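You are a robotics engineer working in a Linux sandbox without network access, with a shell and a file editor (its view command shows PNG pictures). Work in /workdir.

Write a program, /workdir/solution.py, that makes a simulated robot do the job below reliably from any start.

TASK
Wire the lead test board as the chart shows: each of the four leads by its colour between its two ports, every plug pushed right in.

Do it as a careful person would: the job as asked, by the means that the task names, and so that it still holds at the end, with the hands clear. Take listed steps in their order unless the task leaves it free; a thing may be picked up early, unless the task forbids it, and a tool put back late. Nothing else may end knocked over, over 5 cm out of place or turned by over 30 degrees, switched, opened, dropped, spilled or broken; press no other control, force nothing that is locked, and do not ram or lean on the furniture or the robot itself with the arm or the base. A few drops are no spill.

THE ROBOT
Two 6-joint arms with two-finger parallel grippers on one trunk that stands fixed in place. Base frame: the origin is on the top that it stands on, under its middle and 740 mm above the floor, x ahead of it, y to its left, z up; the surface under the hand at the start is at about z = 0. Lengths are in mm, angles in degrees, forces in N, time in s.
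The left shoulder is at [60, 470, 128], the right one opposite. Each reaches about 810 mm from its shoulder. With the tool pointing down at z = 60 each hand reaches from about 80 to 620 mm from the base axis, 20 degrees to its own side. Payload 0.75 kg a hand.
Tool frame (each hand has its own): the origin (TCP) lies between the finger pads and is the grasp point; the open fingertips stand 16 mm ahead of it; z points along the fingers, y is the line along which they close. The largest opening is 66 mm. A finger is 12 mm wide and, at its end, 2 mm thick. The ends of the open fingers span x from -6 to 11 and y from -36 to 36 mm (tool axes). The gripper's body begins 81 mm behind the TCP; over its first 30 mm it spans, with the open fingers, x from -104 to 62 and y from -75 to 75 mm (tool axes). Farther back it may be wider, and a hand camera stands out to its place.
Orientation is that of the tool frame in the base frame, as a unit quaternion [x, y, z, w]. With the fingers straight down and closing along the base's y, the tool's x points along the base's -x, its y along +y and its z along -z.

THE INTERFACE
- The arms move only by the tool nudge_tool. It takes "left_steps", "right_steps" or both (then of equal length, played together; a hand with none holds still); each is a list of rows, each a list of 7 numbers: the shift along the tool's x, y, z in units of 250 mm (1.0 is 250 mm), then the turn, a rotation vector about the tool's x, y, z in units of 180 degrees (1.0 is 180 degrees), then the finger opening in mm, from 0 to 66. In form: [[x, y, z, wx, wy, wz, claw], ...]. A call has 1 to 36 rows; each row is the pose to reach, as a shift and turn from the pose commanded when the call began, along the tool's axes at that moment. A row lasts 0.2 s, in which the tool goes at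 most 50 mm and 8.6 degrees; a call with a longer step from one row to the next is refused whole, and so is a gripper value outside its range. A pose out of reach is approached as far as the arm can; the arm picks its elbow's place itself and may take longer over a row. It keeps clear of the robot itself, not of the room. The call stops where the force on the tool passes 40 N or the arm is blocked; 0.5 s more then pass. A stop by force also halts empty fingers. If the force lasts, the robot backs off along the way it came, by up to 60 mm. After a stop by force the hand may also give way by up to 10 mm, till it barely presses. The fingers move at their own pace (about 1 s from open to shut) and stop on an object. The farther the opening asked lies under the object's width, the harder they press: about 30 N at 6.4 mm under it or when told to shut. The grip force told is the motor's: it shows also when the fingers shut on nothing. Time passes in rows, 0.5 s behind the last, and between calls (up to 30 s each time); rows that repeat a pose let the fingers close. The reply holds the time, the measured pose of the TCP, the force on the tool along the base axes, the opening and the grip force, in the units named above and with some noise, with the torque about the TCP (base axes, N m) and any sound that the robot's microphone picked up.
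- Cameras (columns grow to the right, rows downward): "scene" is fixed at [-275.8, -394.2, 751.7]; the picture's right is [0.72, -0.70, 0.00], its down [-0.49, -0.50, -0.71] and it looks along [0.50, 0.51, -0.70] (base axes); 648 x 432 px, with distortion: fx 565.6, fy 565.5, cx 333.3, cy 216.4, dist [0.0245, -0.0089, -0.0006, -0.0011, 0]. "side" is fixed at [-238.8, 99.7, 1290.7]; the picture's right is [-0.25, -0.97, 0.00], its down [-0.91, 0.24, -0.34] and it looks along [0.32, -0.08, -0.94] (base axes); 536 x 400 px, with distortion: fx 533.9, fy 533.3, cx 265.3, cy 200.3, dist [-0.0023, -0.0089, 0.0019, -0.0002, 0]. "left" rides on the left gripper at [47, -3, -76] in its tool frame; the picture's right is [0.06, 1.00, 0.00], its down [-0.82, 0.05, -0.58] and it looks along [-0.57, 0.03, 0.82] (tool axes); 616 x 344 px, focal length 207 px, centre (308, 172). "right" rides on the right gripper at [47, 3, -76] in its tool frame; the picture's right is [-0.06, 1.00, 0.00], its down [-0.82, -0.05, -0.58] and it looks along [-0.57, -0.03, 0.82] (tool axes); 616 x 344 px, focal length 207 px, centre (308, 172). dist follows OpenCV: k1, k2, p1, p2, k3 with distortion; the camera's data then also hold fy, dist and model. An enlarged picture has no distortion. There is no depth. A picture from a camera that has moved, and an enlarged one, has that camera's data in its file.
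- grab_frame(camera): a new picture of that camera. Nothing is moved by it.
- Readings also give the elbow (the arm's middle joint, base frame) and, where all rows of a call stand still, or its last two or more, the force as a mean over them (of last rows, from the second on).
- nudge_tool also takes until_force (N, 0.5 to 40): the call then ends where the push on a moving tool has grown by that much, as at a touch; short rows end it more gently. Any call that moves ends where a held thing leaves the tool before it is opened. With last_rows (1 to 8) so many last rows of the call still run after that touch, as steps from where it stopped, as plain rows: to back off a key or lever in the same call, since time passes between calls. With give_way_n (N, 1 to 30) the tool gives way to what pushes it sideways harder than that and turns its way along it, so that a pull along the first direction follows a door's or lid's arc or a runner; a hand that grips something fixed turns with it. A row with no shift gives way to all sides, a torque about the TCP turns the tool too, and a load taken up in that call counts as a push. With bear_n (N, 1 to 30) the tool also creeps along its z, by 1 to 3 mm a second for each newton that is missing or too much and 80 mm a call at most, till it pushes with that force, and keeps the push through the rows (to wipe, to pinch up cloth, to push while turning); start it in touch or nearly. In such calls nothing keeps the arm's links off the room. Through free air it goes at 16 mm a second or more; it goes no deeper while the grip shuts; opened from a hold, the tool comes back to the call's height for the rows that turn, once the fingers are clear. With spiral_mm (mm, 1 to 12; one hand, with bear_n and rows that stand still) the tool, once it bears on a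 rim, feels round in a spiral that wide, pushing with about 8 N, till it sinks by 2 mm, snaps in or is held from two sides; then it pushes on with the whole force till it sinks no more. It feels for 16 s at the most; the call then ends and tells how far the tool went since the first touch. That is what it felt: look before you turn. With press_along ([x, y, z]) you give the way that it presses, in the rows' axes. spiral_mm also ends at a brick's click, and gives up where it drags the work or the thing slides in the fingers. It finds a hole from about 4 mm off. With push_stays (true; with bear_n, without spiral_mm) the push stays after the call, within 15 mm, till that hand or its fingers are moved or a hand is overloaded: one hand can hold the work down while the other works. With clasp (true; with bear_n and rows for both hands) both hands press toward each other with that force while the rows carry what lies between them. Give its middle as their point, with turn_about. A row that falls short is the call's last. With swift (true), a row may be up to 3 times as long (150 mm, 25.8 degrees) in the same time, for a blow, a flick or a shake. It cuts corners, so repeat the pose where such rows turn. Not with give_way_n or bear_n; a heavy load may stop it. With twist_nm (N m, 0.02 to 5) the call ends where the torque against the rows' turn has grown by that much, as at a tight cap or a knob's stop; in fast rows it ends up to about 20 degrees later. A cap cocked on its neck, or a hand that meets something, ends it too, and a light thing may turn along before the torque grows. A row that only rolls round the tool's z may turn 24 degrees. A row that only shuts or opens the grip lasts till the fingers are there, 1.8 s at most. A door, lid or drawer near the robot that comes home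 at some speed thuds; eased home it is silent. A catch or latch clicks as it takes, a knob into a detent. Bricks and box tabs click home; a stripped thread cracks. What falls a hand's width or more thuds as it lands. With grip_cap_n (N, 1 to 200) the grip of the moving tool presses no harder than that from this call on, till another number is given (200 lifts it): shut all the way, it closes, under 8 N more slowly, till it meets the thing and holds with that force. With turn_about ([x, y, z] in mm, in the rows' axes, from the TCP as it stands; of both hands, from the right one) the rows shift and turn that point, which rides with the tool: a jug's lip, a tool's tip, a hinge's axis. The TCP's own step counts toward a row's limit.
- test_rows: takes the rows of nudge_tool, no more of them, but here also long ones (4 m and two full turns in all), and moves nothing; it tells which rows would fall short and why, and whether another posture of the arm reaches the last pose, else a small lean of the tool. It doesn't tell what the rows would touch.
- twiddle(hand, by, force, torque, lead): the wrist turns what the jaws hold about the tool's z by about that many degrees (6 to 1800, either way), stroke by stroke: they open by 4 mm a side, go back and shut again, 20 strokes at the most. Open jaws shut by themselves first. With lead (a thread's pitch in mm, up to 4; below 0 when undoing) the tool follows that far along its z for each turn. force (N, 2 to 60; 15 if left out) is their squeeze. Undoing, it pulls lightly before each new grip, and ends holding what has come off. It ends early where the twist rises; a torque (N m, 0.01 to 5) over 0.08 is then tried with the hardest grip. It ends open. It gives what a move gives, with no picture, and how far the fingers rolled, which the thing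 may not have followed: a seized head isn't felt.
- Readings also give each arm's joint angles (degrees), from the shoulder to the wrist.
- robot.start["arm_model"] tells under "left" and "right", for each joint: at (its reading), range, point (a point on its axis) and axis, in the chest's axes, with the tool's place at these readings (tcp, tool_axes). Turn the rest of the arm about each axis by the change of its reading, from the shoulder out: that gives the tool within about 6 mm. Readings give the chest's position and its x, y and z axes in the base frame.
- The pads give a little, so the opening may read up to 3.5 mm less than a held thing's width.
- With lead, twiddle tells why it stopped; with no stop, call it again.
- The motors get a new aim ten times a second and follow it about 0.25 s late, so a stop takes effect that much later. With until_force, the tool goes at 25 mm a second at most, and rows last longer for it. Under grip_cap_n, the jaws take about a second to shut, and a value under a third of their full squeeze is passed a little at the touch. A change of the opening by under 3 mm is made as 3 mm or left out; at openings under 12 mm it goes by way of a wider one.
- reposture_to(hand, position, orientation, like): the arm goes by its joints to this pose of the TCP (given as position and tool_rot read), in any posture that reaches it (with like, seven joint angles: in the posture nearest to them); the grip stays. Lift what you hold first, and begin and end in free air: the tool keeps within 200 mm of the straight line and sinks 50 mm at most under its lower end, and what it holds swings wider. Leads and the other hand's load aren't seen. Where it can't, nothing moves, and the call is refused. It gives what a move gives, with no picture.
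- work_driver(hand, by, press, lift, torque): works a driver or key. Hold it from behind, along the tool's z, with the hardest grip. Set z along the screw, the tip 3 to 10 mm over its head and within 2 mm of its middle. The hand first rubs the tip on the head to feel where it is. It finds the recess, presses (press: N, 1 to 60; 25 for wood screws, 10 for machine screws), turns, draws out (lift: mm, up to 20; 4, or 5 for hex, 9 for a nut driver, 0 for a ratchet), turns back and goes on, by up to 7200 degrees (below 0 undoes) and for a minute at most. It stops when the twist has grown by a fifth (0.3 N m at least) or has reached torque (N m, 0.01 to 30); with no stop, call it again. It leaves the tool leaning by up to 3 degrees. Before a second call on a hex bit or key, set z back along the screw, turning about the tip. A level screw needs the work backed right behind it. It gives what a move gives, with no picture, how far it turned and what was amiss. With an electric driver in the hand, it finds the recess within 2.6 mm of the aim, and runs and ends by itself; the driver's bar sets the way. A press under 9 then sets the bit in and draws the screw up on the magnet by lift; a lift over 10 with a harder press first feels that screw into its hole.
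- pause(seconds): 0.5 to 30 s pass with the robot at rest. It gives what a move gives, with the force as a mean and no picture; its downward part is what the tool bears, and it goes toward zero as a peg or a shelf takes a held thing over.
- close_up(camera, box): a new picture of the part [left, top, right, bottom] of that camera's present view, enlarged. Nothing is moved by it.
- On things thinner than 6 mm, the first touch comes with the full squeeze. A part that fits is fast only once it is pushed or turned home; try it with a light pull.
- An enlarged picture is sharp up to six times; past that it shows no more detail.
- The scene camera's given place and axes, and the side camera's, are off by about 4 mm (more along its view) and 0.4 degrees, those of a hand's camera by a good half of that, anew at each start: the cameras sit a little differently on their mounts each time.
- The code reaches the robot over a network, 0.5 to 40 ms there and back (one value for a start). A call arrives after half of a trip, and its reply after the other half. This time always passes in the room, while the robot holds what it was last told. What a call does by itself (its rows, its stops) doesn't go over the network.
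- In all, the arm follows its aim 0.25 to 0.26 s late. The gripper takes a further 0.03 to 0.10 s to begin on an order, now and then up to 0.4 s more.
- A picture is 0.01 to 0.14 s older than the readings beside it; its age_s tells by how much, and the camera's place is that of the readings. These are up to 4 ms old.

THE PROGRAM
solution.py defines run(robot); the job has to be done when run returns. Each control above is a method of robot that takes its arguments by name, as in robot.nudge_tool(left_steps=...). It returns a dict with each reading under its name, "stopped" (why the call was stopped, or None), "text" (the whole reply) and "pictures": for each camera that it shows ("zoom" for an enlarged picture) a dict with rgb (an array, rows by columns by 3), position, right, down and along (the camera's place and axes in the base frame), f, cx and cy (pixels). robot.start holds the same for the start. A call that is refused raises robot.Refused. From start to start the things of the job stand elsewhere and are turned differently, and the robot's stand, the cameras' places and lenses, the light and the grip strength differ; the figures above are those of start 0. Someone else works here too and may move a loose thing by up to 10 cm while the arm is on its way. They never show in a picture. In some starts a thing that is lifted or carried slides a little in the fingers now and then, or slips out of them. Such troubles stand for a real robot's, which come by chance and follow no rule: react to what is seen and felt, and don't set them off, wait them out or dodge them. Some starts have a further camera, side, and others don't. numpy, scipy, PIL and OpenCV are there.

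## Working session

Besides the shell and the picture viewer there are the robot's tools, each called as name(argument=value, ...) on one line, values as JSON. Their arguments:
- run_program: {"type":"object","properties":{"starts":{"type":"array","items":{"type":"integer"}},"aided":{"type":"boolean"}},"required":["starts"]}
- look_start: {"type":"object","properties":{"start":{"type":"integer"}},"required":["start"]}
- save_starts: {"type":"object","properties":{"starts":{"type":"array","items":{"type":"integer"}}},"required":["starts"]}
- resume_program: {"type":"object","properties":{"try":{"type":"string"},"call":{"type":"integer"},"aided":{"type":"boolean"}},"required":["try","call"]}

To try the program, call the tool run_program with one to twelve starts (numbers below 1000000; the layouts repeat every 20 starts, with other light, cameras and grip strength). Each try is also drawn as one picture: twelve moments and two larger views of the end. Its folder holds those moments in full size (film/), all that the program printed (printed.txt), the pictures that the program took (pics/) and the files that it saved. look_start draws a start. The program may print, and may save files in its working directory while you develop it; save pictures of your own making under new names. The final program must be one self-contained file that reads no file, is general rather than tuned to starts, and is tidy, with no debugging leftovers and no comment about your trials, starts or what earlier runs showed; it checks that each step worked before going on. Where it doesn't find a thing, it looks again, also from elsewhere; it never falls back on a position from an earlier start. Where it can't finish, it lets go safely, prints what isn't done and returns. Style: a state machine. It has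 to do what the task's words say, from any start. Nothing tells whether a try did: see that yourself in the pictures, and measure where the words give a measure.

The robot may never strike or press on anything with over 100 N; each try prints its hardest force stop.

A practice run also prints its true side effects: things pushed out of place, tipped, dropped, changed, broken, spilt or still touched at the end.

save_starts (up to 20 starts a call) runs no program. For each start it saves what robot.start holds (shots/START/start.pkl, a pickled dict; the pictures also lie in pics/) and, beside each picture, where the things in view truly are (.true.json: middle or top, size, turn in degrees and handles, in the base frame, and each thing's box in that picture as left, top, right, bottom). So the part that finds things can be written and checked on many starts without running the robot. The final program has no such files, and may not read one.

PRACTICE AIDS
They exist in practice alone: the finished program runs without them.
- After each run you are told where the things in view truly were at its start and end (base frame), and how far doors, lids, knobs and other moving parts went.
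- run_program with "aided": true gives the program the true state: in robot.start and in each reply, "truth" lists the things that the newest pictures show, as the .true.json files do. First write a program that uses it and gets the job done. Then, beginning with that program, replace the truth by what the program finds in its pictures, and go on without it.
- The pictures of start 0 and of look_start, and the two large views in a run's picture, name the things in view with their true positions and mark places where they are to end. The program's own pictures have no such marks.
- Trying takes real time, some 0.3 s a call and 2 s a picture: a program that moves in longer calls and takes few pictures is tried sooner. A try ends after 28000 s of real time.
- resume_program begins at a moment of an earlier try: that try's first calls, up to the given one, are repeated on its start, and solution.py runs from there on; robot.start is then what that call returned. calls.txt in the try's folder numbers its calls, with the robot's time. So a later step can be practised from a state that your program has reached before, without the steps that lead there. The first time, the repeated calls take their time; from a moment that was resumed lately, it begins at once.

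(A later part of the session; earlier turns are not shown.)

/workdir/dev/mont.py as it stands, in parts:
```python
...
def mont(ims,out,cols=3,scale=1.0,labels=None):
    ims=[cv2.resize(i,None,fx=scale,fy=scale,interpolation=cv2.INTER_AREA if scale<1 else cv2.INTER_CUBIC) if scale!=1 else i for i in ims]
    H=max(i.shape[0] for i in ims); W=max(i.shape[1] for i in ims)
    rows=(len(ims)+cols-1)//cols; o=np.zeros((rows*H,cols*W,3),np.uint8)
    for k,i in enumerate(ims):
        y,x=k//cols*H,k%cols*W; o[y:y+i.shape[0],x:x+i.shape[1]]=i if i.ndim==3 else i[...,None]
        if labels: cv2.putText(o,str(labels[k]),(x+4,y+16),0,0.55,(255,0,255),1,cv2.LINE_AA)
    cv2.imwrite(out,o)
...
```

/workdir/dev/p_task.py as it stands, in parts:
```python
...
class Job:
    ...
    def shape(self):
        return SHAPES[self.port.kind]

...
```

```bash
cd /workdir/runs/016_start19; wc -l log.txt; grep -v "push [0-9]" log.txt | sed -n '44,200p' | cut -c1-220
```

```text
420 log.txt
[131] == approach -> GRASP SPEAKER POWER blue narrow [-56.  61.  13.] -105 left direct=False hand [-14.   0.  14.] z [ 0.34  0.   -0.94] t=205.4
[137]     move short left [ -9.92  -3.86 -27.84] [-2.47  3.25 -0.26]
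[137] == grasp -> SET_DOWN w 13.0 grip 24.4 t=215.0
[140]     held True [-0.72 -0.02 -5.03] [-0.84 -0.33 -0.8 ] 0.81 0.85 5.41
[143] == set_down -> CHOOSE blue narrow [-60.   0.  13.] -60 t=226.2
[143] == choose -> APPROACH SPEAKER POWER blue narrow [-60.   0.  13.] -60 right direct=True hand [-17.   0.  14.] z [ 0.34  0.   -0.94] t=226.2
[147] == approach -> GRASP SPEAKER POWER blue narrow [-59.   3.  13.] -74 right direct=True hand [-17.   0.  14.] z [ 0.34  0.   -0.94] t=234.5
[152] == grasp -> CARRY w 13.0 grip 24.8 t=243.0
[155] == carry -> HOLD_BOARD  t=248.9
[162] == hold_board -> AIM [ 92.19 -40.48  85.09] F [-1.1 -0.4 27.4] t=260.3
[165]     held True [ 0.73 -0.18  0.12] [-0.04  0.23 -0.39] 0.77 0.77 0.40
[167]     touch [ 0.42 -0.64 -0.2 ]
[170] == aim -> PUSH  t=267.0
[172]   robot:  ['heard: snap']
[173] == push -> RELEASE  t=269.8
[175] == release -> CHECK_SEAT  t=273.8
[178]     port SPEAKER POWER [ 0.81 -0.26 -0.09] [ 0.3  -0.07 -0.07]
[178]     merits 0.91 0.92
[178] == check_seat -> CHOOSE  t=275.1
[178] == choose -> APPROACH POWER PACK OUT B blue wide [-35.  70.  13.] -89 left direct=True hand [-19.   0.  14.] z [ 0.34  0.   -0.94] t=275.1
[182] == approach -> CHOOSE POWER PACK OUT B blue wide [-35.  70.  13.] -89 left direct=True hand [-19.   0.  14.] z [ 0.34  0.   -0.94] t=280.1
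[182] == choose -> APPROACH POWER PACK OUT B blue wide [-43.  57.  13.] -47 left direct=True hand [-19.   0.  14.] z [ 0.34  0.   -0.94] t=280.1
[185] == approach -> GRASP POWER PACK OUT B blue wide [-43.  58.  13.] -47 left direct=True hand [-19.   0.  14.] z [ 0.34  0.   -0.94] t=283.7
[189] == grasp -> CARRY w 16.0 grip 23.8 t=290.2
[192] == carry -> HOLD_BOARD  t=295.1
[192] == hold_board -> AIM [16.76 63.43 34.5 ] F [-4.8  8.   1.4] t=295.1
[195]     held True [0.61 0.17 0.28] [ 0.02  0.87 -0.16] 0.74 0.74 0.92
[197]     touch [ 1.42 -0.39  2.46]
[199]     touch [1.49 0.44 1.69]
[201]     touch [ 2.3  -0.69  0.85]
[204] == aim -> PUSH  t=307.9
[205]   robot:  ['heard: snap']
[206] == push -> RELEASE  t=309.9
[208] == release -> CHECK_SEAT  t=313.7
[211]     port POWER PACK OUT B [-1.95  0.5   2.04] [-0.1   5.45 -0.21]
[211]     merits 0.65 0.77
[211] == check_seat -> HOLD_BOARD  t=315.1
[211] == hold_board -> PUSH_HOME [-17.44  89.46  78.05] F [  4.6 -10.1  -0.9] t=315.1
[224] == push_home -> RELEASE  t=336.3
[225]   robot:  ['heard: pop']
[226] == release -> CHECK_SEAT  t=340.3
[229]     port POWER PACK OUT B False
[229]     merits 0.00 0.01
[229] == check_seat -> SURVEY  t=341.4
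[232] == survey -> CHOOSE ['red wide [-131.  -73.   13.] 90', 'red narrow [-88. -69.  13.] 90', 'yellow wide [-130.   70.   13.] -90', 'yellow barrel [-87.  70.  14.] -90', 'blue wide [43. 38. 13.] 37'] t=343.6
[232] == choose -> APPROACH POWER PACK OUT B blue wide [43. 38. 13.] 37 left direct=True hand [-19.   0.  14.] z [ 0.34  0.   -0.94] t=343.6
[235] == approach -> GRASP POWER PACK OUT B blue wide [43. 38. 13.] 38 left direct=True hand [-19.   0.  14.] z [ 0.34  0.   -0.94] t=347.4
[241] == grasp -> CARRY w 16.0 grip 23.6 t=356.0
[244] == carry -> HOLD_BOARD  t=360.5
[244] == hold_board -> AIM [20.94 62.97 35.24] F [-4.2  8.3  0. ] t=360.5
[247]     held True [-0.01  0.2  -0.19] [0.03 2.03 0.13] 0.72 0.74 1.57
[249]     touch [ 1.28 -1.21  2.51]
[251]     touch [ 1.4  -2.54  1.75]
[253]     touch [ 1.41  3.6  -2.54]
[256]     held True [-0.08  0.19 -0.18] [0.   2.1  0.11] 0.73 0.75 1.58
[258]     touch [ 1.14  3.4  -0.91]
[260]     touch [ 1.23 -2.72  2.67]
[262]     touch [ 1.53 -2.37  2.26]
[265]     held True [ 0.03  0.22 -0.21] [-0.08  1.85  0.16] 0.72 0.72 1.56
[267]     touch [ 2.38 -0.66  0.95]
[270] == aim -> PUSH  t=387.5
[271]   robot:  ['heard: snap']
[272] == push -> RELEASE  t=389.3
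[274] == release -> CHECK_SEAT  t=394.0
[277]     port POWER PACK OUT B [-2.27  0.34  1.72] [ 0.29  4.06 -0.23]
[277]     merits 0.67 0.78
[277] == check_seat -> HOLD_BOARD  t=395.3
[277] == hold_board -> PUSH_HOME [-18.74  89.43  77.68] F [ 5.5 -9.3 -0.7] t=395.3
[289] == push_home -> RELEASE  t=415.7
[290]   robot:  ['heard: pop']
[291] == release -> CHECK_SEAT  t=419.7
[294]     port POWER PACK OUT B False
[294]     merits 0.00 0.02
[294] == check_seat -> SURVEY  t=420.8
[297] == survey -> CHOOSE ['red wide [-131.  -73.   13.] 90', 'red narrow [-87. -69.  13.] 90', 'yellow wide [-130.   71.   13.] -90', 'yellow barrel [-87.  70.  14.] -90', 'blue wide [47. 41. 13.] 35'] t=423.0
[297] == choose -> APPROACH POWER PACK OUT B blue wide [47. 41. 13.] 35 left direct=True hand [-21.   0.  14.] z [ 0.44  0.   -0.9 ] t=423.0
[300] == approach -> GRASP POWER PACK OUT B blue wide [47. 41. 13.] 36 left direct=True hand [-19.   0.  14.] z [ 0.34  0.   -0.94] t=427.0
[305] == grasp -> CARRY w 16.0 grip 24.4 t=434.9
[308] == carry -> HOLD_BOARD  t=439.4
[308] == hold_board -> AIM [20.53 61.9  36.9 ] F [-4.9  8.2 -0.1] t=439.4
[311]     held True [ 0.65  0.19 -0.97] [ 0.46  1.67 -0.01] 0.72 0.75 1.61
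[313]     touch [ 1.4  -0.57  3.16]
[315]     touch [ 1.78 -1.23  1.37]
[317]     touch [ 2.69 -0.61  0.65]
[320] == aim -> PUSH  t=452.3
[321]   robot:  ['heard: snap']
[322] == push -> RELEASE  t=454.1
[324] == release -> CHECK_SEAT  t=458.0
[327]     port POWER PACK OUT B [-1.96  0.28  1.9 ] [ 0.28  4.01 -0.26]
[327]     merits 0.67 0.77
[327] == check_seat -> HOLD_BOARD  t=459.3
[327] == hold_board -> PUSH_HOME [-18.4   89.6   76.96] F [  4.5 -10.1  -1.2] t=459.3
[340] == push_home -> RELEASE  t=480.8
[342] == release -> CHECK_SEAT  t=484.9
[345]     port POWER PACK OUT B False
[345]     merits 0.41 0.05
[345] == check_seat -> SURVEY  t=486.2
[354] == survey -> CHOOSE ['red wide [-131.  -71.   13.] 90', 'red narrow [-87. -68.  13.] 90', 'yellow wide [-130.   73.   13.] -90', 'yellow barrel [-87.  71.  14.] -90', 'blue wide [75. 68. 13.] 16'] t=499.2
[354] == choose -> SURVEY  t=499.2
[358] == survey -> CHOOSE ['blue wide [75. 68. 13.] 16', 'red wide [-131.  -73.   13.] 90', 'red narrow [-88. -69.  13.] 90', 'yellow wide [-131.   70.   13.] -90', 'yellow barrel [-87.  70.  14.] -90'] t=506.7
[358] == choose -> SURVEY  t=506.7
[361] == survey -> CHOOSE ['blue wide [75. 68. 13.] 16', 'red wide [-131.  -73.   13.] 90', 'red narrow [-88. -69.  13.] 90', 'yellow wide [-131.   71.   13.] -90', 'yellow barrel [-87.  70.  14.] -90'] t=508.5
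[361] == choose -> SURVEY  t=508.5
[364] == survey -> CHOOSE ['blue wide [75. 68. 13.] 16', 'red wide [-131.  -73.   13.] 90', 'red narrow [-88. -69.  13.] 90', 'yellow wide [-131.   71.   13.] -90', 'yellow barrel [-87.  70.  14.] -90'] t=510.3
[364] == choose -> SURVEY  t=510.3
[367] == survey -> CHOOSE ['blue wide [75. 68. 13.] 16', 'red wide [-132.  -73.   13.] 90', 'red narrow [-88. -69.  13.] 90', 'yellow wide [-131.   71.   13.] -90', 'yellow barrel [-88.  70.  14.] -90'] t=512.0
[367] == choose -> SURVEY  t=512.0
[370] == survey -> CHOOSE ['blue wide [75. 68. 13.] 16', 'red wide [-132.  -73.   13.] 90', 'red narrow [-88. -69.  13.] 90', 'yellow wide [-131.   71.   13.] -90', 'yellow barrel [-88.  70.  14.] -90'] t=513.8
[370] == choose -> SURVEY  t=513.8
[373] == survey -> CHOOSE ['blue wide [75. 68. 13.] 16', 'red wide [-131.  -73.   13.] 90', 'red narrow [-88. -69.  13.] 90', 'yellow wide [-130.   71.   13.] -90', 'yellow barrel [-87.  70.  14.] -90'] t=515.6
[373] == choose -> SURVEY  t=515.6
[376] == survey -> CHOOSE ['blue wide [75. 68. 13.] 16', 'red wide [-132.  -73.   13.] 90', 'red narrow [-88. -69.  13.] 90', 'yellow wide [-131.   71.   13.] -90', 'yellow barrel [-88.  70.  14.] -90'] t=517.4
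[376] == choose -> SURVEY  t=517.4
[379] == survey -> CHOOSE ['blue wide [75. 68. 13.] 16', 'red wide [-131.  -73.   13.] 90', 'red narrow [-88. -69.  13.] 90', 'yellow wide [-130.   71.   13.] -90', 'yellow barrel [-87.  70.  14.] -90'] t=519.2
[379] == choose -> SURVEY  t=519.2
[382] == survey -> CHOOSE ['blue wide [75. 68. 13.] 16', 'red wide [-131.  -73.   13.] 90', 'red narrow [-88. -69.  13.] 90', 'yellow wide [-130.   71.   13.] -90', 'yellow barrel [-87.  70.  14.] -90'] t=521.1
[382] == choose -> SURVEY  t=521.1
[385] == survey -> CHOOSE ['blue wide [75. 68. 13.] 16', 'red wide [-131.  -73.   13.] 90', 'red narrow [-88. -69.  13.] 90', 'yellow wide [-130.   71.   13.] -90', 'yellow barrel [-87.  70.  14.] -90'] t=522.8
[385] == choose -> CHOOSE  t=522.8
[385] == choose -> APPROACH PHONE DOCK POWER yellow barrel [-87.  70.  14.] -90 left direct=True hand [-19.   0.  13.] z [ 0.34  0.   -0.94] t=522.8
[388] == approach -> GRASP PHONE DOCK POWER yellow barrel [-87.  70.  14.] -90 left direct=True hand [-19.   0.  13.] z [ 0.34  0.   -0.94] t=528.7
[393] == grasp -> CARRY w 10.6 grip 24.4 t=536.3
[396] == carry -> HOLD_BOARD  t=542.8
[400] == hold_board -> AIM [  91.83 -224.52  138.31] F [ 3.1  2.  25.9] t=549.5
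[403]     held True [-0.4   0.11  0.23] [-0.   -0.37 -0.17] 0.77 0.76 0.68
[405]     touch [1.5  0.67 3.12]
[407]     touch [2.51 0.   0.52]
[410] == aim -> PUSH  t=559.4
[411]   robot:  ['heard: snap']
[412] == push -> RELEASE  t=561.2
[414] == release -> CHECK_SEAT  t=565.1
[417]     port PHONE DOCK POWER [-2.93  0.73  2.27] [-0.01  4.06 -0.34]
[417]     merits 0.65 0.84
[417] == check_seat -> HOLD_BOARD  t=567.0
[417] == hold_board -> PUSH_HOME [  92.25 -224.41  138.36] F [ 1.4  1.2 22.1] t=567.0
[430] == push_home -> RELEASE  t=590.1
[432] == release -> CHECK_SEAT  t=594.1
[435]     port PHONE DOCK POWER [-5.56  0.24  1.84] [0.06 2.32 2.08]
[435]     merits 0.70 0.86
[435] == check_seat -> HOLD_BOARD  t=596.0
[435] == hold_board -> PUSH_HOME [  92.27 -224.49  138.33] F [ 0.   0.9 21.2] t=596.0
[448] == push_home -> RELEASE  t=613.3
[450] == release -> CHECK_SEAT  t=617.4
[453]     port PHONE DOCK POWER [-4.39  0.68  1.75] [-0.05 -1.06 -1.42]
[453]     merits 0.70 0.85
[453] == check_seat -> HOLD_BOARD  t=619.3
[453] == hold_board -> PUSH_HOME [  92.36 -224.45  138.33] F [ 0.9  0.6 21. ] t=619.3
[464] == push_home -> RELEASE  t=633.5
[466] == release -> CHECK_SEAT  t=637.4
[469]     port PHONE DOCK POWER [-4.    1.03  1.8 ] [-0.05 -0.72 -1.25]
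[469]     merits 0.70 0.86
[469] == check_seat -> CHOOSE  t=639.3
[469] == choose -> APPROACH METER OUT yellow wide [-130.   71.   13.] -90 left direct=True hand [-17.   0.  14.] z [ 0.24  0.   -0.97] t=639.3
[475] == approach -> GRASP METER OUT yellow wide [-136.   67.   13.] -71 left direct=True hand [-17.   0.  14.] z [ 0.24  0.   -0.97] t=649.2
[481] == grasp -> CARRY w 16.0 grip 24.1 t=659.4
[484] == carry -> HOLD_BOARD  t=665.3
[488] == hold_board -> AIM [ 92.2   40.67 103.45] F [-0.7 -0.6 23.7] t=674.0
```

View /workdir/runs/016_start19/film.png

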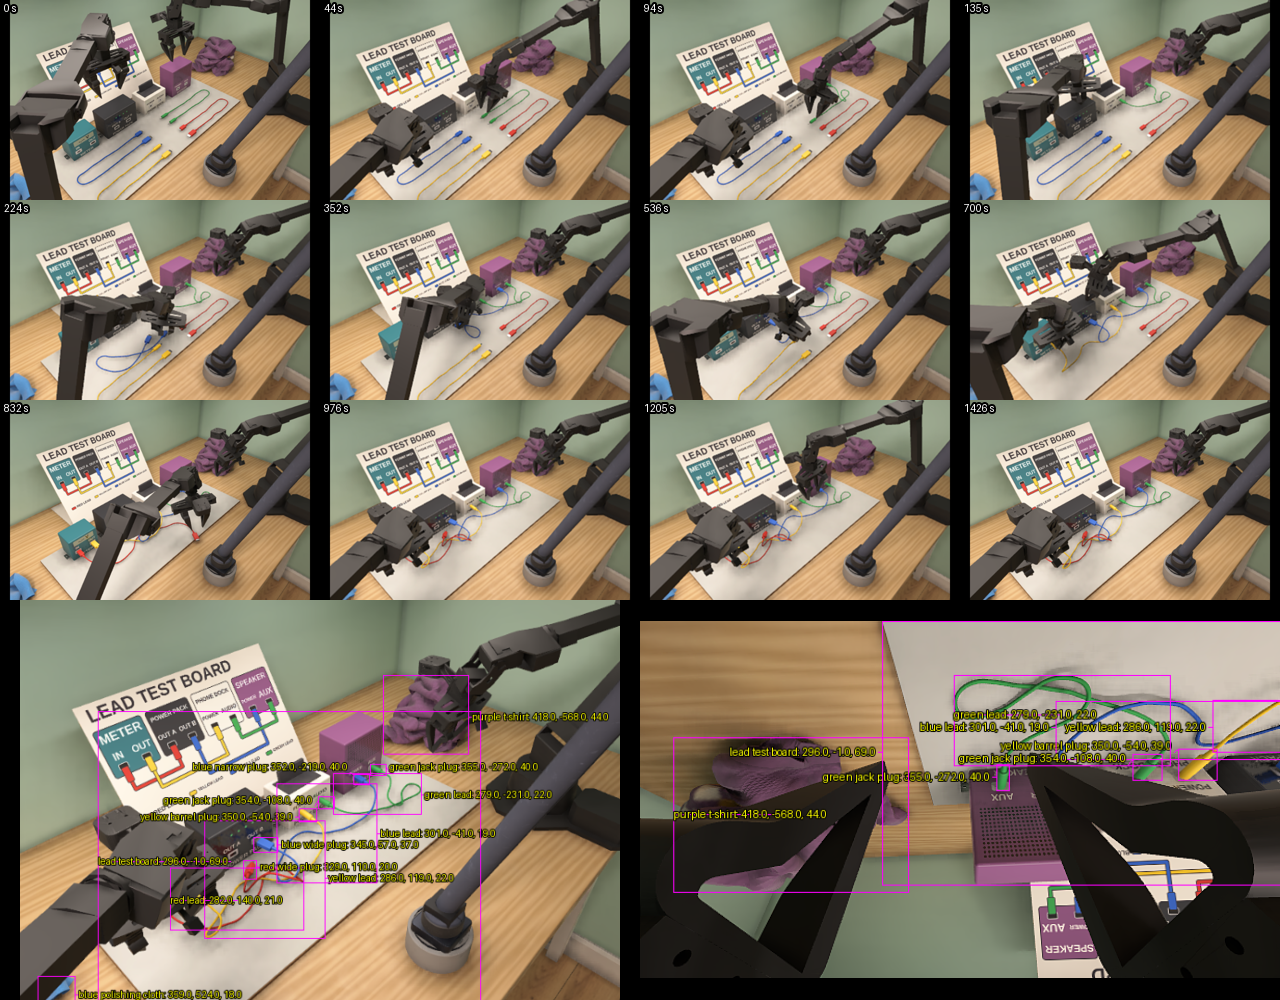

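```bash
cd /workdir/runs/016_start19; ls | grep -E "^d0" | tr '\n' ' '; cat ../../dev/mont.py; python ../../dev/mont.py /workdir/v/a.png 2 1 0 d0178_port.jpg d0211_port.jpg d0417_port.jpg d0195_held.jpg d0403_held.jpg d0345_port.jpg; grep -v "push [0-9]" log.txt | sed -n '200,330p' | grep -v "survey ->" | cut -c1-180
```

```text
d0046_held.jpg d0058_port.jpg d0078_held.jpg d0093_port.jpg d0112_held.jpg d0140_held.jpg d0165_held.jpg d0178_port.jpg d0195_held.jpg d0211_port.jpg d0229_port.jpg d0247_held.jpg d0256_held.jpg d0265_held.jpg d0277_port.jpg d0294_port.jpg d0311_held.jpg d0327_port.jpg d0345_port.jpg d0403_held.jpg d0417_port.jpg d0435_port.jpg d0453_port.jpg d0469_port.jpg d0491_held.jpg d0507_port.jpg d0523_port.jpg d0541_held.jpg d0564_held.jpg d0576_port.jpg d0590_noboard.jpg d0591_noboard.jpg d0608_held.jpg d0620_held.jpg d0625_port.jpg d0981_port.jpg d0984_port.jpg import sys,cv2,numpy as np,glob,os
def mont(ims,out,cols=3,scale=1.0,labels=None):
    ims=[cv2.resize(i,None,fx=scale,fy=scale,interpolation=cv2.INTER_AREA if scale<1 else cv2.INTER_CUBIC) if scale!=1 else i for i in ims]
    H=max(i.shape[0] for i in ims); W=max(i.shape[1] for i in ims)
    rows=(len(ims)+cols-1)//cols; o=np.zeros((rows*H,cols*W,3),np.uint8)
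    for k,i in enumerate(ims):
        y,x=k//cols*H,k%cols*W; o[y:y+i.shape[0],x:x+i.shape[1]]=i if i.ndim==3 else i[...,None]
        if labels: cv2.putText(o,str(labels[k]),(x+4,y+16),0,0.55,(255,0,255),1,cv2.LINE_AA)
    cv2.imwrite(out,o)
if __name__=='__main__':
    out,cols,scale,rot=sys.argv[1],int(sys.argv[2]),float(sys.argv[3]),int(sys.argv[4]); fs=sys.argv[5:]
    ims=[cv2.imread(f) for f in fs]
    if rot: ims=[i[::-1,::-1].copy() for i in ims]
    mont(ims,out,cols,scale,[os.path.basename(f)[:-4] for f in fs])
[488] == hold_board -> AIM [ 92.2   40.67 103.45] F [-0.7 -0.6 23.7] t=674.0
[491]     held True [1.23 0.12 0.25] [-0.44 -0.01  0.13] 0.83 0.83 0.60
[493]     touch [ 1.04 -1.4   1.25]
[495]     touch [ 0.51 -1.22  2.5 ]
[497]     touch [1.18 0.04 1.  ]
[500] == aim -> PUSH  t=686.8
[501]   robot:  ['heard: snap']
[502] == push -> RELEASE  t=688.6
[504] == release -> CHECK_SEAT  t=693.3
[507]     port METER OUT [-2.19  0.48  1.87] [ 0.74  3.95 -0.46]
[507]     merits 0.73 0.85
[507] == check_seat -> HOLD_BOARD  t=694.6
[507] == hold_board -> PUSH_HOME [ 91.74  40.74 103.55] F [-0.5 -1.8 23.2] t=694.6
[518] == push_home -> RELEASE  t=707.7
[520] == release -> CHECK_SEAT  t=711.8
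[523]     port METER OUT [0.57 0.01 0.37] [0.93 0.86 0.08]
[523]     merits 0.74 0.83
[523] == check_seat -> CHOOSE  t=712.9
[523] == choose -> SURVEY METER IN red narrow [-88. -69.  13.] 90 right direct=False hand [-15.   0.  14.] z [ 0.24  0.   -0.97] t=712.9
[529] == choose -> APPROACH METER IN red narrow [-89. -69.  13.] 90 right direct=False hand [-15.   0.  14.] z [ 0.24  0.   -0.97] t=723.7
[533] == approach -> GRASP METER IN red narrow [-87. -67.  13.] 90 right direct=False hand [-15.   0.  14.] z [ 0.24  0.   -0.97] t=732.4
[538] == grasp -> SET_DOWN w 13.0 grip 24.2 t=740.4
[541]     held True [ 0.91  0.04 -0.17] [0.38 0.19 0.44] 0.78 0.76 0.79
[544] == set_down -> CHOOSE red narrow [-80.   0.  13.] 60 t=749.9
[544] == choose -> APPROACH METER IN red narrow [-80.   0.  13.] 60 left direct=True hand [-17.   0.  14.] z [ 0.34  0.   -0.94] t=749.9
[547]     board left (73, 0.72, 0.9)
[548] == approach -> GRASP METER IN red narrow [-80.   0.  13.] 71 left direct=True hand [-17.   0.  14.] z [ 0.34  0.   -0.94] t=758.2
[554] == grasp -> CARRY w 13.0 grip 23.9 t=767.6
[557] == carry -> HOLD_BOARD  t=773.4
[561] == hold_board -> AIM [ 93.09  89.28 103.25] F [ 0.1  4.2 25.3] t=782.2
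[564]     held True [ 0.88  0.22 -1.17] [ 0.07 -5.71  0.31] 0.69 0.78 2.21
[566]     touch [ 1.2  -0.33 -0.18]
[569] == aim -> PUSH  t=790.1
[570]   robot:  ['heard: snap']
[571] == push -> RELEASE  t=792.0
[573] == release -> CHECK_SEAT  t=795.9
[576]     port METER IN [-0.21  0.12 -0.05] [-0.12  0.96  0.19]
[576]     merits 0.83 0.82
[576] == check_seat -> CHOOSE  t=797.2
[576] == choose -> SURVEY POWER PACK OUT A red wide [-132.  -73.   13.] 90 right direct=False hand [-17.   0.  14.] z [ 0.24  0.   -0.97] t=797.2
[582] == choose -> APPROACH POWER PACK OUT A red wide [-132.  -73.   13.] 90 right direct=False hand [-17.   0.  14.] z [ 0.24  0.   -0.97] t=808.4
[586] == approach -> CHOOSE POWER PACK OUT A red wide [-132.  -73.   13.] 90 right direct=False hand [-17.   0.  14.] z [ 0.24  0.   -0.97] t=816.9
[586] == choose -> APPROACH POWER PACK OUT A red wide [-152.  -65.   13.] 150 left direct=True hand [-22.  -2.  15.] z [ 0.24  0.12 -0.96] t=816.9
[590]     board left None
[591]     board left None
[592] == approach -> GRASP POWER PACK OUT A red wide [-153.  -63.   13.] 150 left direct=True hand [-17.  -2.  15.] z [ 0.24  0.12 -0.96] t=832.0
[597] == grasp -> CARRY w 16.4 grip 23.7 t=842.1
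[601] == carry -> HOLD_BOARD  t=853.7
[605] == hold_board -> AIM [ 93.19 -61.72  85.53] F [ 4.   4.5 24.9] t=861.2
[608]     held True [ 2.1  -0.41 -2.54] [-5.89 -0.48 -1.09] 0.56 0.66 2.86
[610]     touch [2.14 0.46 0.27]
[613] == aim -> PUSH  t=869.1
[620]     held True [ 1.34  0.11 -4.18] [-4.08  4.34  0.62] 0.74 0.77 3.83
[620] == push -> RELEASE  t=873.7
[622] == release -> CHECK_SEAT  t=877.7
[625]     port POWER PACK OUT A False
[625]     merits 0.04 0.08
[625] == check_seat -> SURVEY  t=879.0
[691] == choose -> SURVEY POWER PACK OUT A red wide [-153.  -63.   13.] 150 left direct=True hand [-17.  -2.  15.] z [ 0.24  0.12 -0.96] t=967.0
[719] == choose -> APPROACH POWER PACK OUT A red wide [ 37. 107.  13.] -48 left direct=True hand [-19.  -2.  15.] z [ 0.34  0.11 -0.93] t=1006.5
[722] == approach -> SURVEY POWER PACK OUT A red wide [ 37. 107.  13.] -48 left direct=True hand [-19.  -2.  15.] z [ 0.34  0.11 -0.93] t=1010.5
[785] == choose -> SURVEY POWER PACK OUT A red wide [ 37. 107.  13.] -48 left direct=True hand [-19.  -2.  15.] z [ 0.34  0.11 -0.93] t=1094.3
[849] == choose -> SURVEY POWER PACK OUT A red wide [ 37. 107.  13.] -48 left direct=True hand [-19.  -2.  15.] z [ 0.34  0.11 -0.93] t=1179.1
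[913] == choose -> SURVEY POWER PACK OUT A red wide [ 37. 107.  13.] -48 left direct=True hand [-19.  -2.  15.] z [ 0.34  0.11 -0.93] t=1264.9
[977] == choose -> CHOOSE POWER PACK OUT A red wide [ 37. 107.  13.] -48 left direct=True hand [-19.  -2.  15.] z [ 0.34  0.11 -0.93] t=1350.0
[977] == choose -> INSPECT POWER PACK OUT A red wide [ 37. 107.  13.] -48 left direct=True hand [-19.  -2.  15.] z [ 0.34  0.11 -0.93] t=1350.0
[981]     port METER OUT [-2.07  0.24  1.71] [ 0.63  1.8  -0.26]
[981]     port METER IN [-0.14 -0.11  0.07] [-0.74 -0.39  0.83]
[981]     merits 0.83 0.84
[981] == inspect -> CHECK_SEAT  t=1354.1
[984]     port METER OUT [-2.24  0.36  1.89] [ 0.6   1.91 -0.23]
[984]     merits 0.71 0.84
[984] == check_seat -> HOLD_BOARD  t=1355.3
[991] == hold_board -> PUSH_HOME [ 93.04  40.97 103.53] F [-3.  -6.2 25.5] t=1367.1
[1004] == push_home -> RELEASE  t=1385.3
[1006] == release -> CHECK_SEAT  t=1389.8
[1009]     port METER OUT [-2.33  0.23  0.52] [ 1.12 -1.6   2.62]
[1009]     merits 0.76 0.84
[1009] == check_seat -> HOLD_BOARD  t=1390.9
[1009] == hold_board -> PUSH_HOME [ 92.8   41.15 103.54] F [-4.7 -8.2 25.2] t=1390.9
[1016]   robot: stopped in row 6 (left hand): the held thing left the tool; the commanded pose is now the  []
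[1017] == push_home -> RELEASE  t=1402.0
[1019] == release -> CHECK_SEAT  t=1406.4
[1022]     port METER OUT [-1.78  0.45  0.47] [ 1.26 -1.66  1.14]
[1022]     merits 0.71 0.81
[1022] == check_seat -> CHOOSE  t=1407.8
[1022] == choose -> INSPECT METER OUT red wide [ 37. 107.  13.] -48 left direct=True hand [-19.  -2.  15.] z [ 0.34  0.11 -0.93] t=1407.8
[1024]     move short right [-24.55  -1.29 -40.72] [-0.8  -5.32  0.82]
[1028]     port METER IN [0.04 0.13 0.14] [-0.52 -0.81  0.56]
[1028]     merits 0.87 0.88
[1032]     port PHONE DOCK AUDIO [-0.1  -0.11 -0.06] [0.   0.31 0.42]
[1032]     merits 0.89 0.89
[1035]     port SPEAKER AUX [0.8  0.08 0.01] [ 0.  -0.1 -0.6]
[1035]     port SPEAKER POWER [0.63 0.09 0.01] [-0.11  0.18 -1.1 ]
[1035]     merits 0.93 0.93
[1035] == inspect -> FINISH  t=1424.4
[1036] == finish -> DONE  t=1426.3
[1036] cpu 62.56 snaps 9 {'approach SPEAKER POWER': 4, 'approach POWER PACK OUT B': 15, 'aim POWER PACK OUT B': 13, 'push home POWER PACK OUT B': 3, 'push home PHONE DOCK POWER': 4
```

View /workdir/v/a.png

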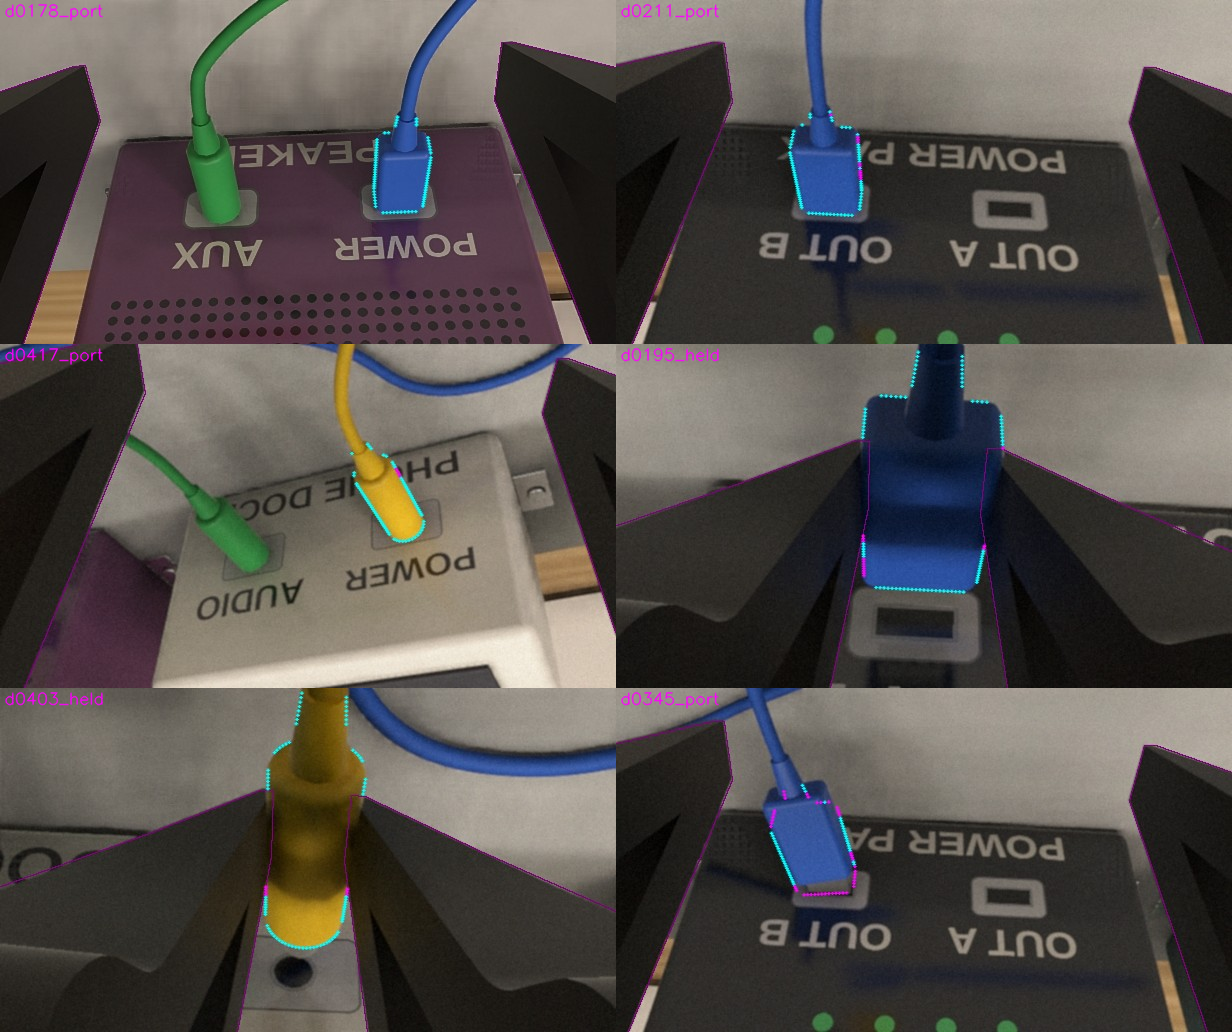

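```bash
cd /workdir/runs/016_start19; sed -n '60,80p' log.txt | cut -c1-200; awk -F'[][]' '$2>=586 && $2<=625' log.txt | cut -c1-200; ls pics | awk -F_ '{print $1}' | uniq | sed -n '1,3p'; grep -E "^(58[3-9]|59[0-9]|72[0-2]) " calls.txt | tr '\n' ';'; ls pics | wc -l; ls pics | head -20
```

```text
[140]     held True [-0.72 -0.02 -5.03] [-0.84 -0.33 -0.8 ] 0.81 0.85 5.41
[143] == set_down -> CHOOSE blue narrow [-60.   0.  13.] -60 t=226.2
[143] == choose -> APPROACH SPEAKER POWER blue narrow [-60.   0.  13.] -60 right direct=True hand [-17.   0.  14.] z [ 0.34  0.   -0.94] t=226.2
[147] == approach -> GRASP SPEAKER POWER blue narrow [-59.   3.  13.] -74 right direct=True hand [-17.   0.  14.] z [ 0.34  0.   -0.94] t=234.5
[152] == grasp -> CARRY w 13.0 grip 24.8 t=243.0
[155] == carry -> HOLD_BOARD  t=248.9
[162] == hold_board -> AIM [ 92.19 -40.48  85.09] F [-1.1 -0.4 27.4] t=260.3
[165]     held True [ 0.73 -0.18  0.12] [-0.04  0.23 -0.39] 0.77 0.77 0.40
[167]     touch [ 0.42 -0.64 -0.2 ]
[168]     push 6 [ 1.32 -0.75 -0.5 ] [-11.4  -7.8  -1.3]
[169]     push 9 [ 1.86 -0.36 -0.15] [-14.4  -4.9  -1.2]
[170]     push 12 [ 3.   -0.52 -0.31] [-18.3  -4.6  -0.5]
[170] == aim -> PUSH  t=267.0
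[171]     push 15 [ 4.29 -0.41 -0.22] [-22.3  -9.1  -2.3]
[172]   robot:  ['heard: snap']
[172]     push 17.50 [ 7.23 -0.35 -0.29] [-24.9  -7.4  -3.1]
[173]     push 0 [ 7.24 -0.01 -0.28] [ 6.5  4.9 -9. ]
[173] == push -> RELEASE  t=269.8
[175] == release -> CHECK_SEAT  t=273.8
[178]     port SPEAKER POWER [ 0.81 -0.26 -0.09] [ 0.3  -0.07 -0.07]
[178]     merits 0.91 0.92
[586] == approach -> CHOOSE POWER PACK OUT A red wide [-132.  -73.   13.] 90 right direct=False hand [-17.   0.  14.] z [ 0.24  0.   -0.97] t=816.9
[586] == choose -> APPROACH POWER PACK OUT A red wide [-152.  -65.   13.] 150 left direct=True hand [-22.  -2.  15.] z [ 0.24  0.12 -0.96] t=816.9
[590]     board left None
[591]     board left None
[592] == approach -> GRASP POWER PACK OUT A red wide [-153.  -63.   13.] 150 left direct=True hand [-17.  -2.  15.] z [ 0.24  0.12 -0.96] t=832.0
[597] == grasp -> CARRY w 16.4 grip 23.7 t=842.1
[601] == carry -> HOLD_BOARD  t=853.7
[605] == hold_board -> AIM [ 93.19 -61.72  85.53] F [ 4.   4.5 24.9] t=861.2
[608]     held True [ 2.1  -0.41 -2.54] [-5.89 -0.48 -1.09] 0.56 0.66 2.86
[610]     touch [2.14 0.46 0.27]
[611]     push 6 [ 3.79 -0.25  1.  ] [-10.8   4.8  -3.2]
[612]     push 9 [ 4.3 -0.3  1.1] [-14.8   4.4   3.5]
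[613]     push 12 [ 4.29 -0.5   1.1 ] [-23.9  12.2   3. ]
[613] == aim -> PUSH  t=869.1
[614]     push 15 [ 4.39 -0.6   1.1 ] [-24.2   9.2   4.1]
[615]     push 17.50 [ 4.49 -0.6   1.1 ] [-26.3   5.7   4.4]
[616]     push 20 [ 4.73 -0.85  1.15] [-28.6   5.6   6.5]
[617]     push 22 [ 5.33 -0.91  0.95] [-33.3  10.9   2.7]
[618]     push 0 [ 4.29 -0.35  1.1 ] [  5.7 -11.2  -1. ]
[620]     held True [ 1.34  0.11 -4.18] [-4.08  4.34  0.62] 0.74 0.77 3.83
[620] == push -> RELEASE  t=873.7
[622] == release -> CHECK_SEAT  t=877.7
[625]     port POWER PACK OUT A False
[625]     merits 0.04 0.08
[625] == check_seat -> SURVEY  t=879.0
000
001
002
583 812.2 s nudge_tool;584 816.9 s nudge_tool;585 816.9 s grab_frame;586 817.0 s close_up;587 822.2 s nudge_tool;588 829.9 s nudge_tool;589 832.0 s nudge_tool;590 832.0 s grab_frame;591 832.1 s grab_frame;592 834.4 s close_up;593 836.0 s nudge_tool;594 837.7 s nudge_tool;595 838.6 s nudge_tool;596 840.5 s nudge_tool;597 842.1 s nudge_tool;598 849.8 s nudge_tool;599 852.3 s nudge_tool;720 1010.5 s nudge_tool;721 1010.5 s grab_frame;722 1010.6 s close_up;748
000_left.json
000_left.png
000_right.json
000_right.png
000_scene.json
000_scene.png
000_side.json
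000_side.png
001_scene.json
001_scene.png
002_zoom.json
002_zoom.png
004_left.json
004_left.png
007_left.json
007_left.png
009_left.json
009_left.png
012_left.json
012_left.png
```

```bash
cd /workdir/runs/016_start19; sed -n '44,59p' log.txt | cut -c1-200; python ../../dev/mont.py /workdir/v/a.png 2 1 0 pics/585_*.png pics/586_*.png pics/592_*.png d0608_held.jpg d0620_held.jpg pics/722_*.png pics/721_*.png pics/130_*.png
```

```text
[93]     merits 0.89 0.90
[93] == check_seat -> CHOOSE  t=131.5
[93] == choose -> SURVEY SPEAKER POWER blue narrow [ 8. 68. 13.] -88 left direct=False hand [-17.  -2.  15.] z [ 0.34  0.11 -0.93] t=131.5
[97] == survey -> CHOOSE ['red wide [-131.  -73.   13.] 90', 'red narrow [-88. -68.  13.] 90', 'yellow wide [-131.   71.   13.] -90', 'yellow barrel [-87.  70.  14.] -90', 'blue wide [-35.  70.  13.] 
[97] == choose -> APPROACH SPEAKER POWER blue narrow [ 7. 68. 13.] -89 left direct=False hand [-17.  -2.  15.] z [ 0.34  0.11 -0.93] t=138.1
[100] == approach -> GRASP SPEAKER POWER blue narrow [10. 67. 13.] -90 left direct=False hand [-15.  -2.  15.] z [ 0.24  0.12 -0.96] t=144.1
[106] == grasp -> SET_DOWN w 13.2 grip 23.6 t=153.0
[112]     held False [-0.4   0.   -0.01] [ 0.    0.11 -0.  ] 0.00 0.00 0.00
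[115] == set_down -> CHOOSE blue narrow [-20. -25.  13.] -75 t=172.3
[115] == choose -> APPROACH SPEAKER POWER blue narrow [-20. -25.  13.] -75 right direct=True hand [-17.   0.  14.] z [ 0.34  0.   -0.94] t=172.3
[119] == approach -> SURVEY SPEAKER POWER blue narrow [-20. -25.  13.] -75 right direct=True hand [-17.   0.  14.] z [ 0.34  0.   -0.94] t=180.8
[127] == survey -> CHOOSE ['blue wide [-35.  70.  13.] -89', 'red wide [-131.  -70.   13.] 90', 'red narrow [-87. -68.  13.] 90', 'yellow wide [-130.   74.   13.] -90', 'yellow barrel [-86.  71.  14.]
[127] == choose -> APPROACH SPEAKER POWER blue narrow [-54.  63.  13.] -106 left direct=False hand [-14.   0.  14.] z [ 0.34  0.   -0.94] t=196.2
[131] == approach -> GRASP SPEAKER POWER blue narrow [-56.  61.  13.] -105 left direct=False hand [-14.   0.  14.] z [ 0.34  0.   -0.94] t=205.4
[137]     move short left [ -9.92  -3.86 -27.84] [-2.47  3.25 -0.26]
[137] == grasp -> SET_DOWN w 13.0 grip 24.4 t=215.0[ WARN:0@0.008] global loadsave.cpp:275 findDecoder imread_('pics/585_*.png'): can't open/read file: check file path/integrity
[ WARN:0@0.008] global loadsave.cpp:275 findDecoder imread_('pics/586_*.png'): can't open/read file: check file path/integrity
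[ WARN:0@0.030] global loadsave.cpp:275 findDecoder imread_('pics/130_*.png'): can't open/read file: check file path/integrity
Traceback (most recent call last):
  File "/workdir/runs/016_start19/../../dev/mont.py", line 14, in <module>
    mont(ims,out,cols,scale,[os.path.basename(f)[:-4] for f in fs])
    ~~~~^^^^^^^^^^^^^^^^^^^^^^^^^^^^^^^^^^^^^^^^^^^^^^^^^^^^^^^^^^^
  File "/workdir/runs/016_start19/../../dev/mont.py", line 4, in mont
    H=max(i.shape[0] for i in ims); W=max(i.shape[1] for i in ims)
  File "/workdir/runs/016_start19/../../dev/mont.py", line 4, in <genexpr>
    H=max(i.shape[0] for i in ims); W=max(i.shape[1] for i in ims)
          ^^^^^^^
AttributeError: 'NoneType' object has no attribute 'shape'
```

View /workdir/v/a.png

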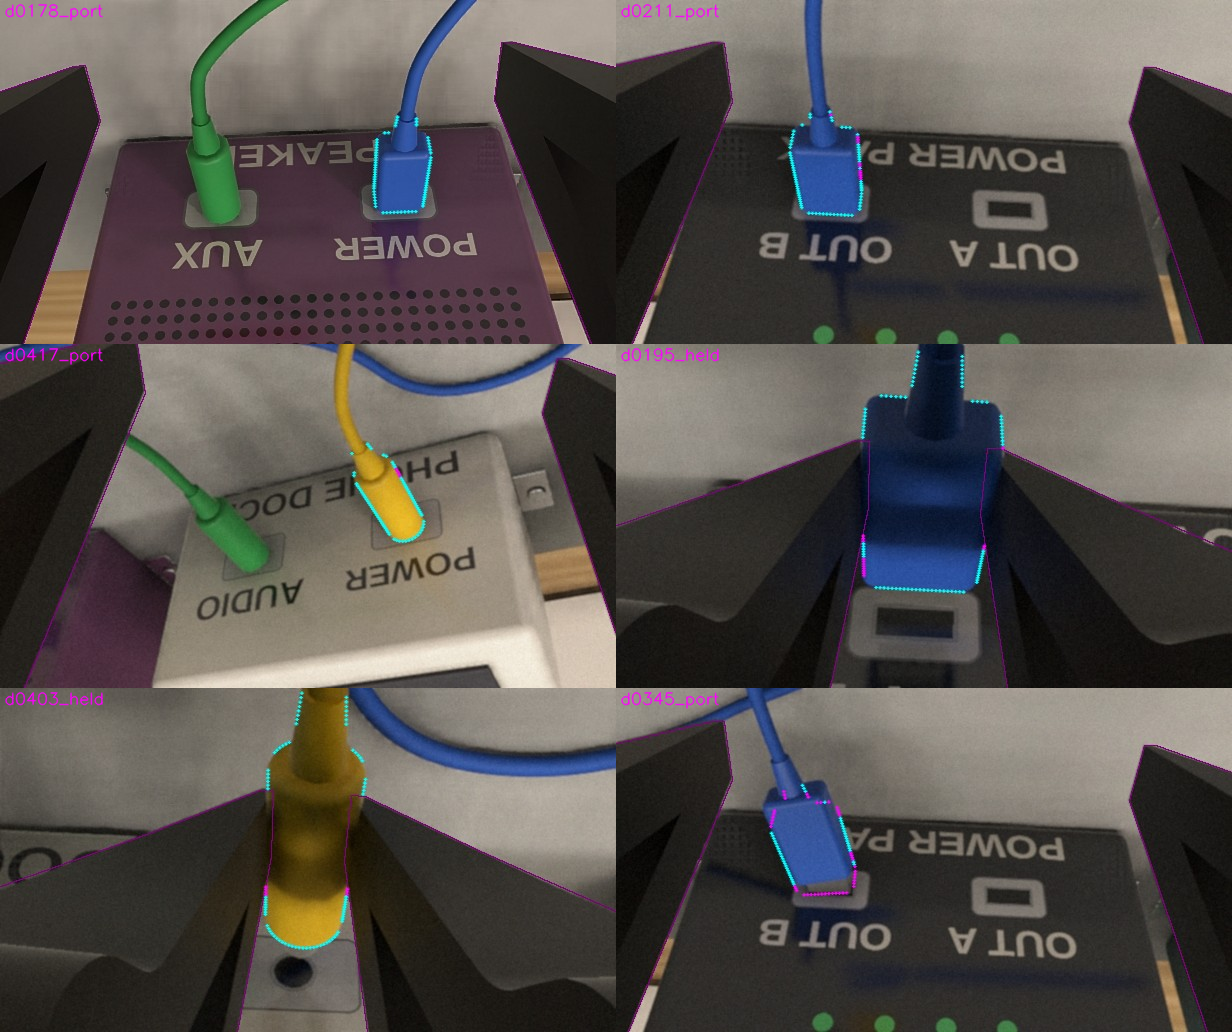

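```bash
cd /workdir/runs/016_start19; ls pics/*.png | sed 's/pics.//;s/.png//' | awk -F_ '($1>=95 && $1<=145) || ($1>=575 && $1<=630)|| ($1>=715 && $1<=730)' | tr '\n' ' '; sed -n '104,116p' calls.txt
```

```text
095_zoom 096_right 112_right 113_zoom 117_left 118_zoom 121_left 122_zoom 135_zoom 136_left 143_right 144_zoom 578_left 579_zoom 582_right 583_zoom 591_zoom 592_right 598_left 599_zoom 607_left 611_right 615_zoom 616_left 627_left 628_zoom 717_left 718_zoom 721_right 722_zoom 725_left 726_zoom 729_right 730_zoom 104 149.6 s nudge_tool
105 151.5 s nudge_tool
106 153.0 s nudge_tool
107 154.0 s nudge_tool
108 156.5 s nudge_tool
109 161.0 s nudge_tool
110 165.8 s nudge_tool
111 165.8 s close_up
112 165.8 s grab_frame
113 168.0 s nudge_tool
114 170.3 s nudge_tool
115 172.3 s nudge_tool
116 176.7 s nudge_tool
```

```bash
cd /workdir/dev; cat > pv.py <<'E'
import sys,glob,os,cv2
from mont import mont
def picmap(run):
    calls=[int(l.split()[0]) for l in open(run+'/calls.txt') if l.split() and l.split()[0].isdigit() and ('grab_frame' in l or 'close_up' in l)]
    pics=sorted([p for p in glob.glob(run+'/pics/*.png') if not os.path.basename(p).startswith('000_')],key=lambda p:int(os.path.basename(p).split('_')[0]))
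    return dict(zip(calls,pics)),len(calls),len(pics)
if __name__=='__main__':
    run=glob.glob('/workdir/runs/'+sys.argv[1]+'*')[0]; cols=int(sys.argv[2]); scale=float(sys.argv[3]); m,a,b=picmap(run)
    if a!=b: print('calls',a,'pics',b)
    ims=[];lab=[]
    for t in sys.argv[4:]:
        if t.isdigit():
            k=min(m,key=lambda c:abs(c-int(t))); ims.append(cv2.imread(m[k])); lab.append(f'{k} '+os.path.basename(m[k]))
        else:
            f=sorted(glob.glob(run+'/'+t+'*'))[0]; ims.append(cv2.imread(f)); lab.append(os.path.basename(f))
    ims=[cv2.resize(i,(616,round(616*i.shape[0]/i.shape[1]))) if i.shape[1]!=616 else i for i in ims]
    mont(ims,'/workdir/v/a.png',cols,scale,lab)
E
python pv.py 016 2 1 585 586 590 592 d0608 d0620 721 722
```

```text
(no output)
```

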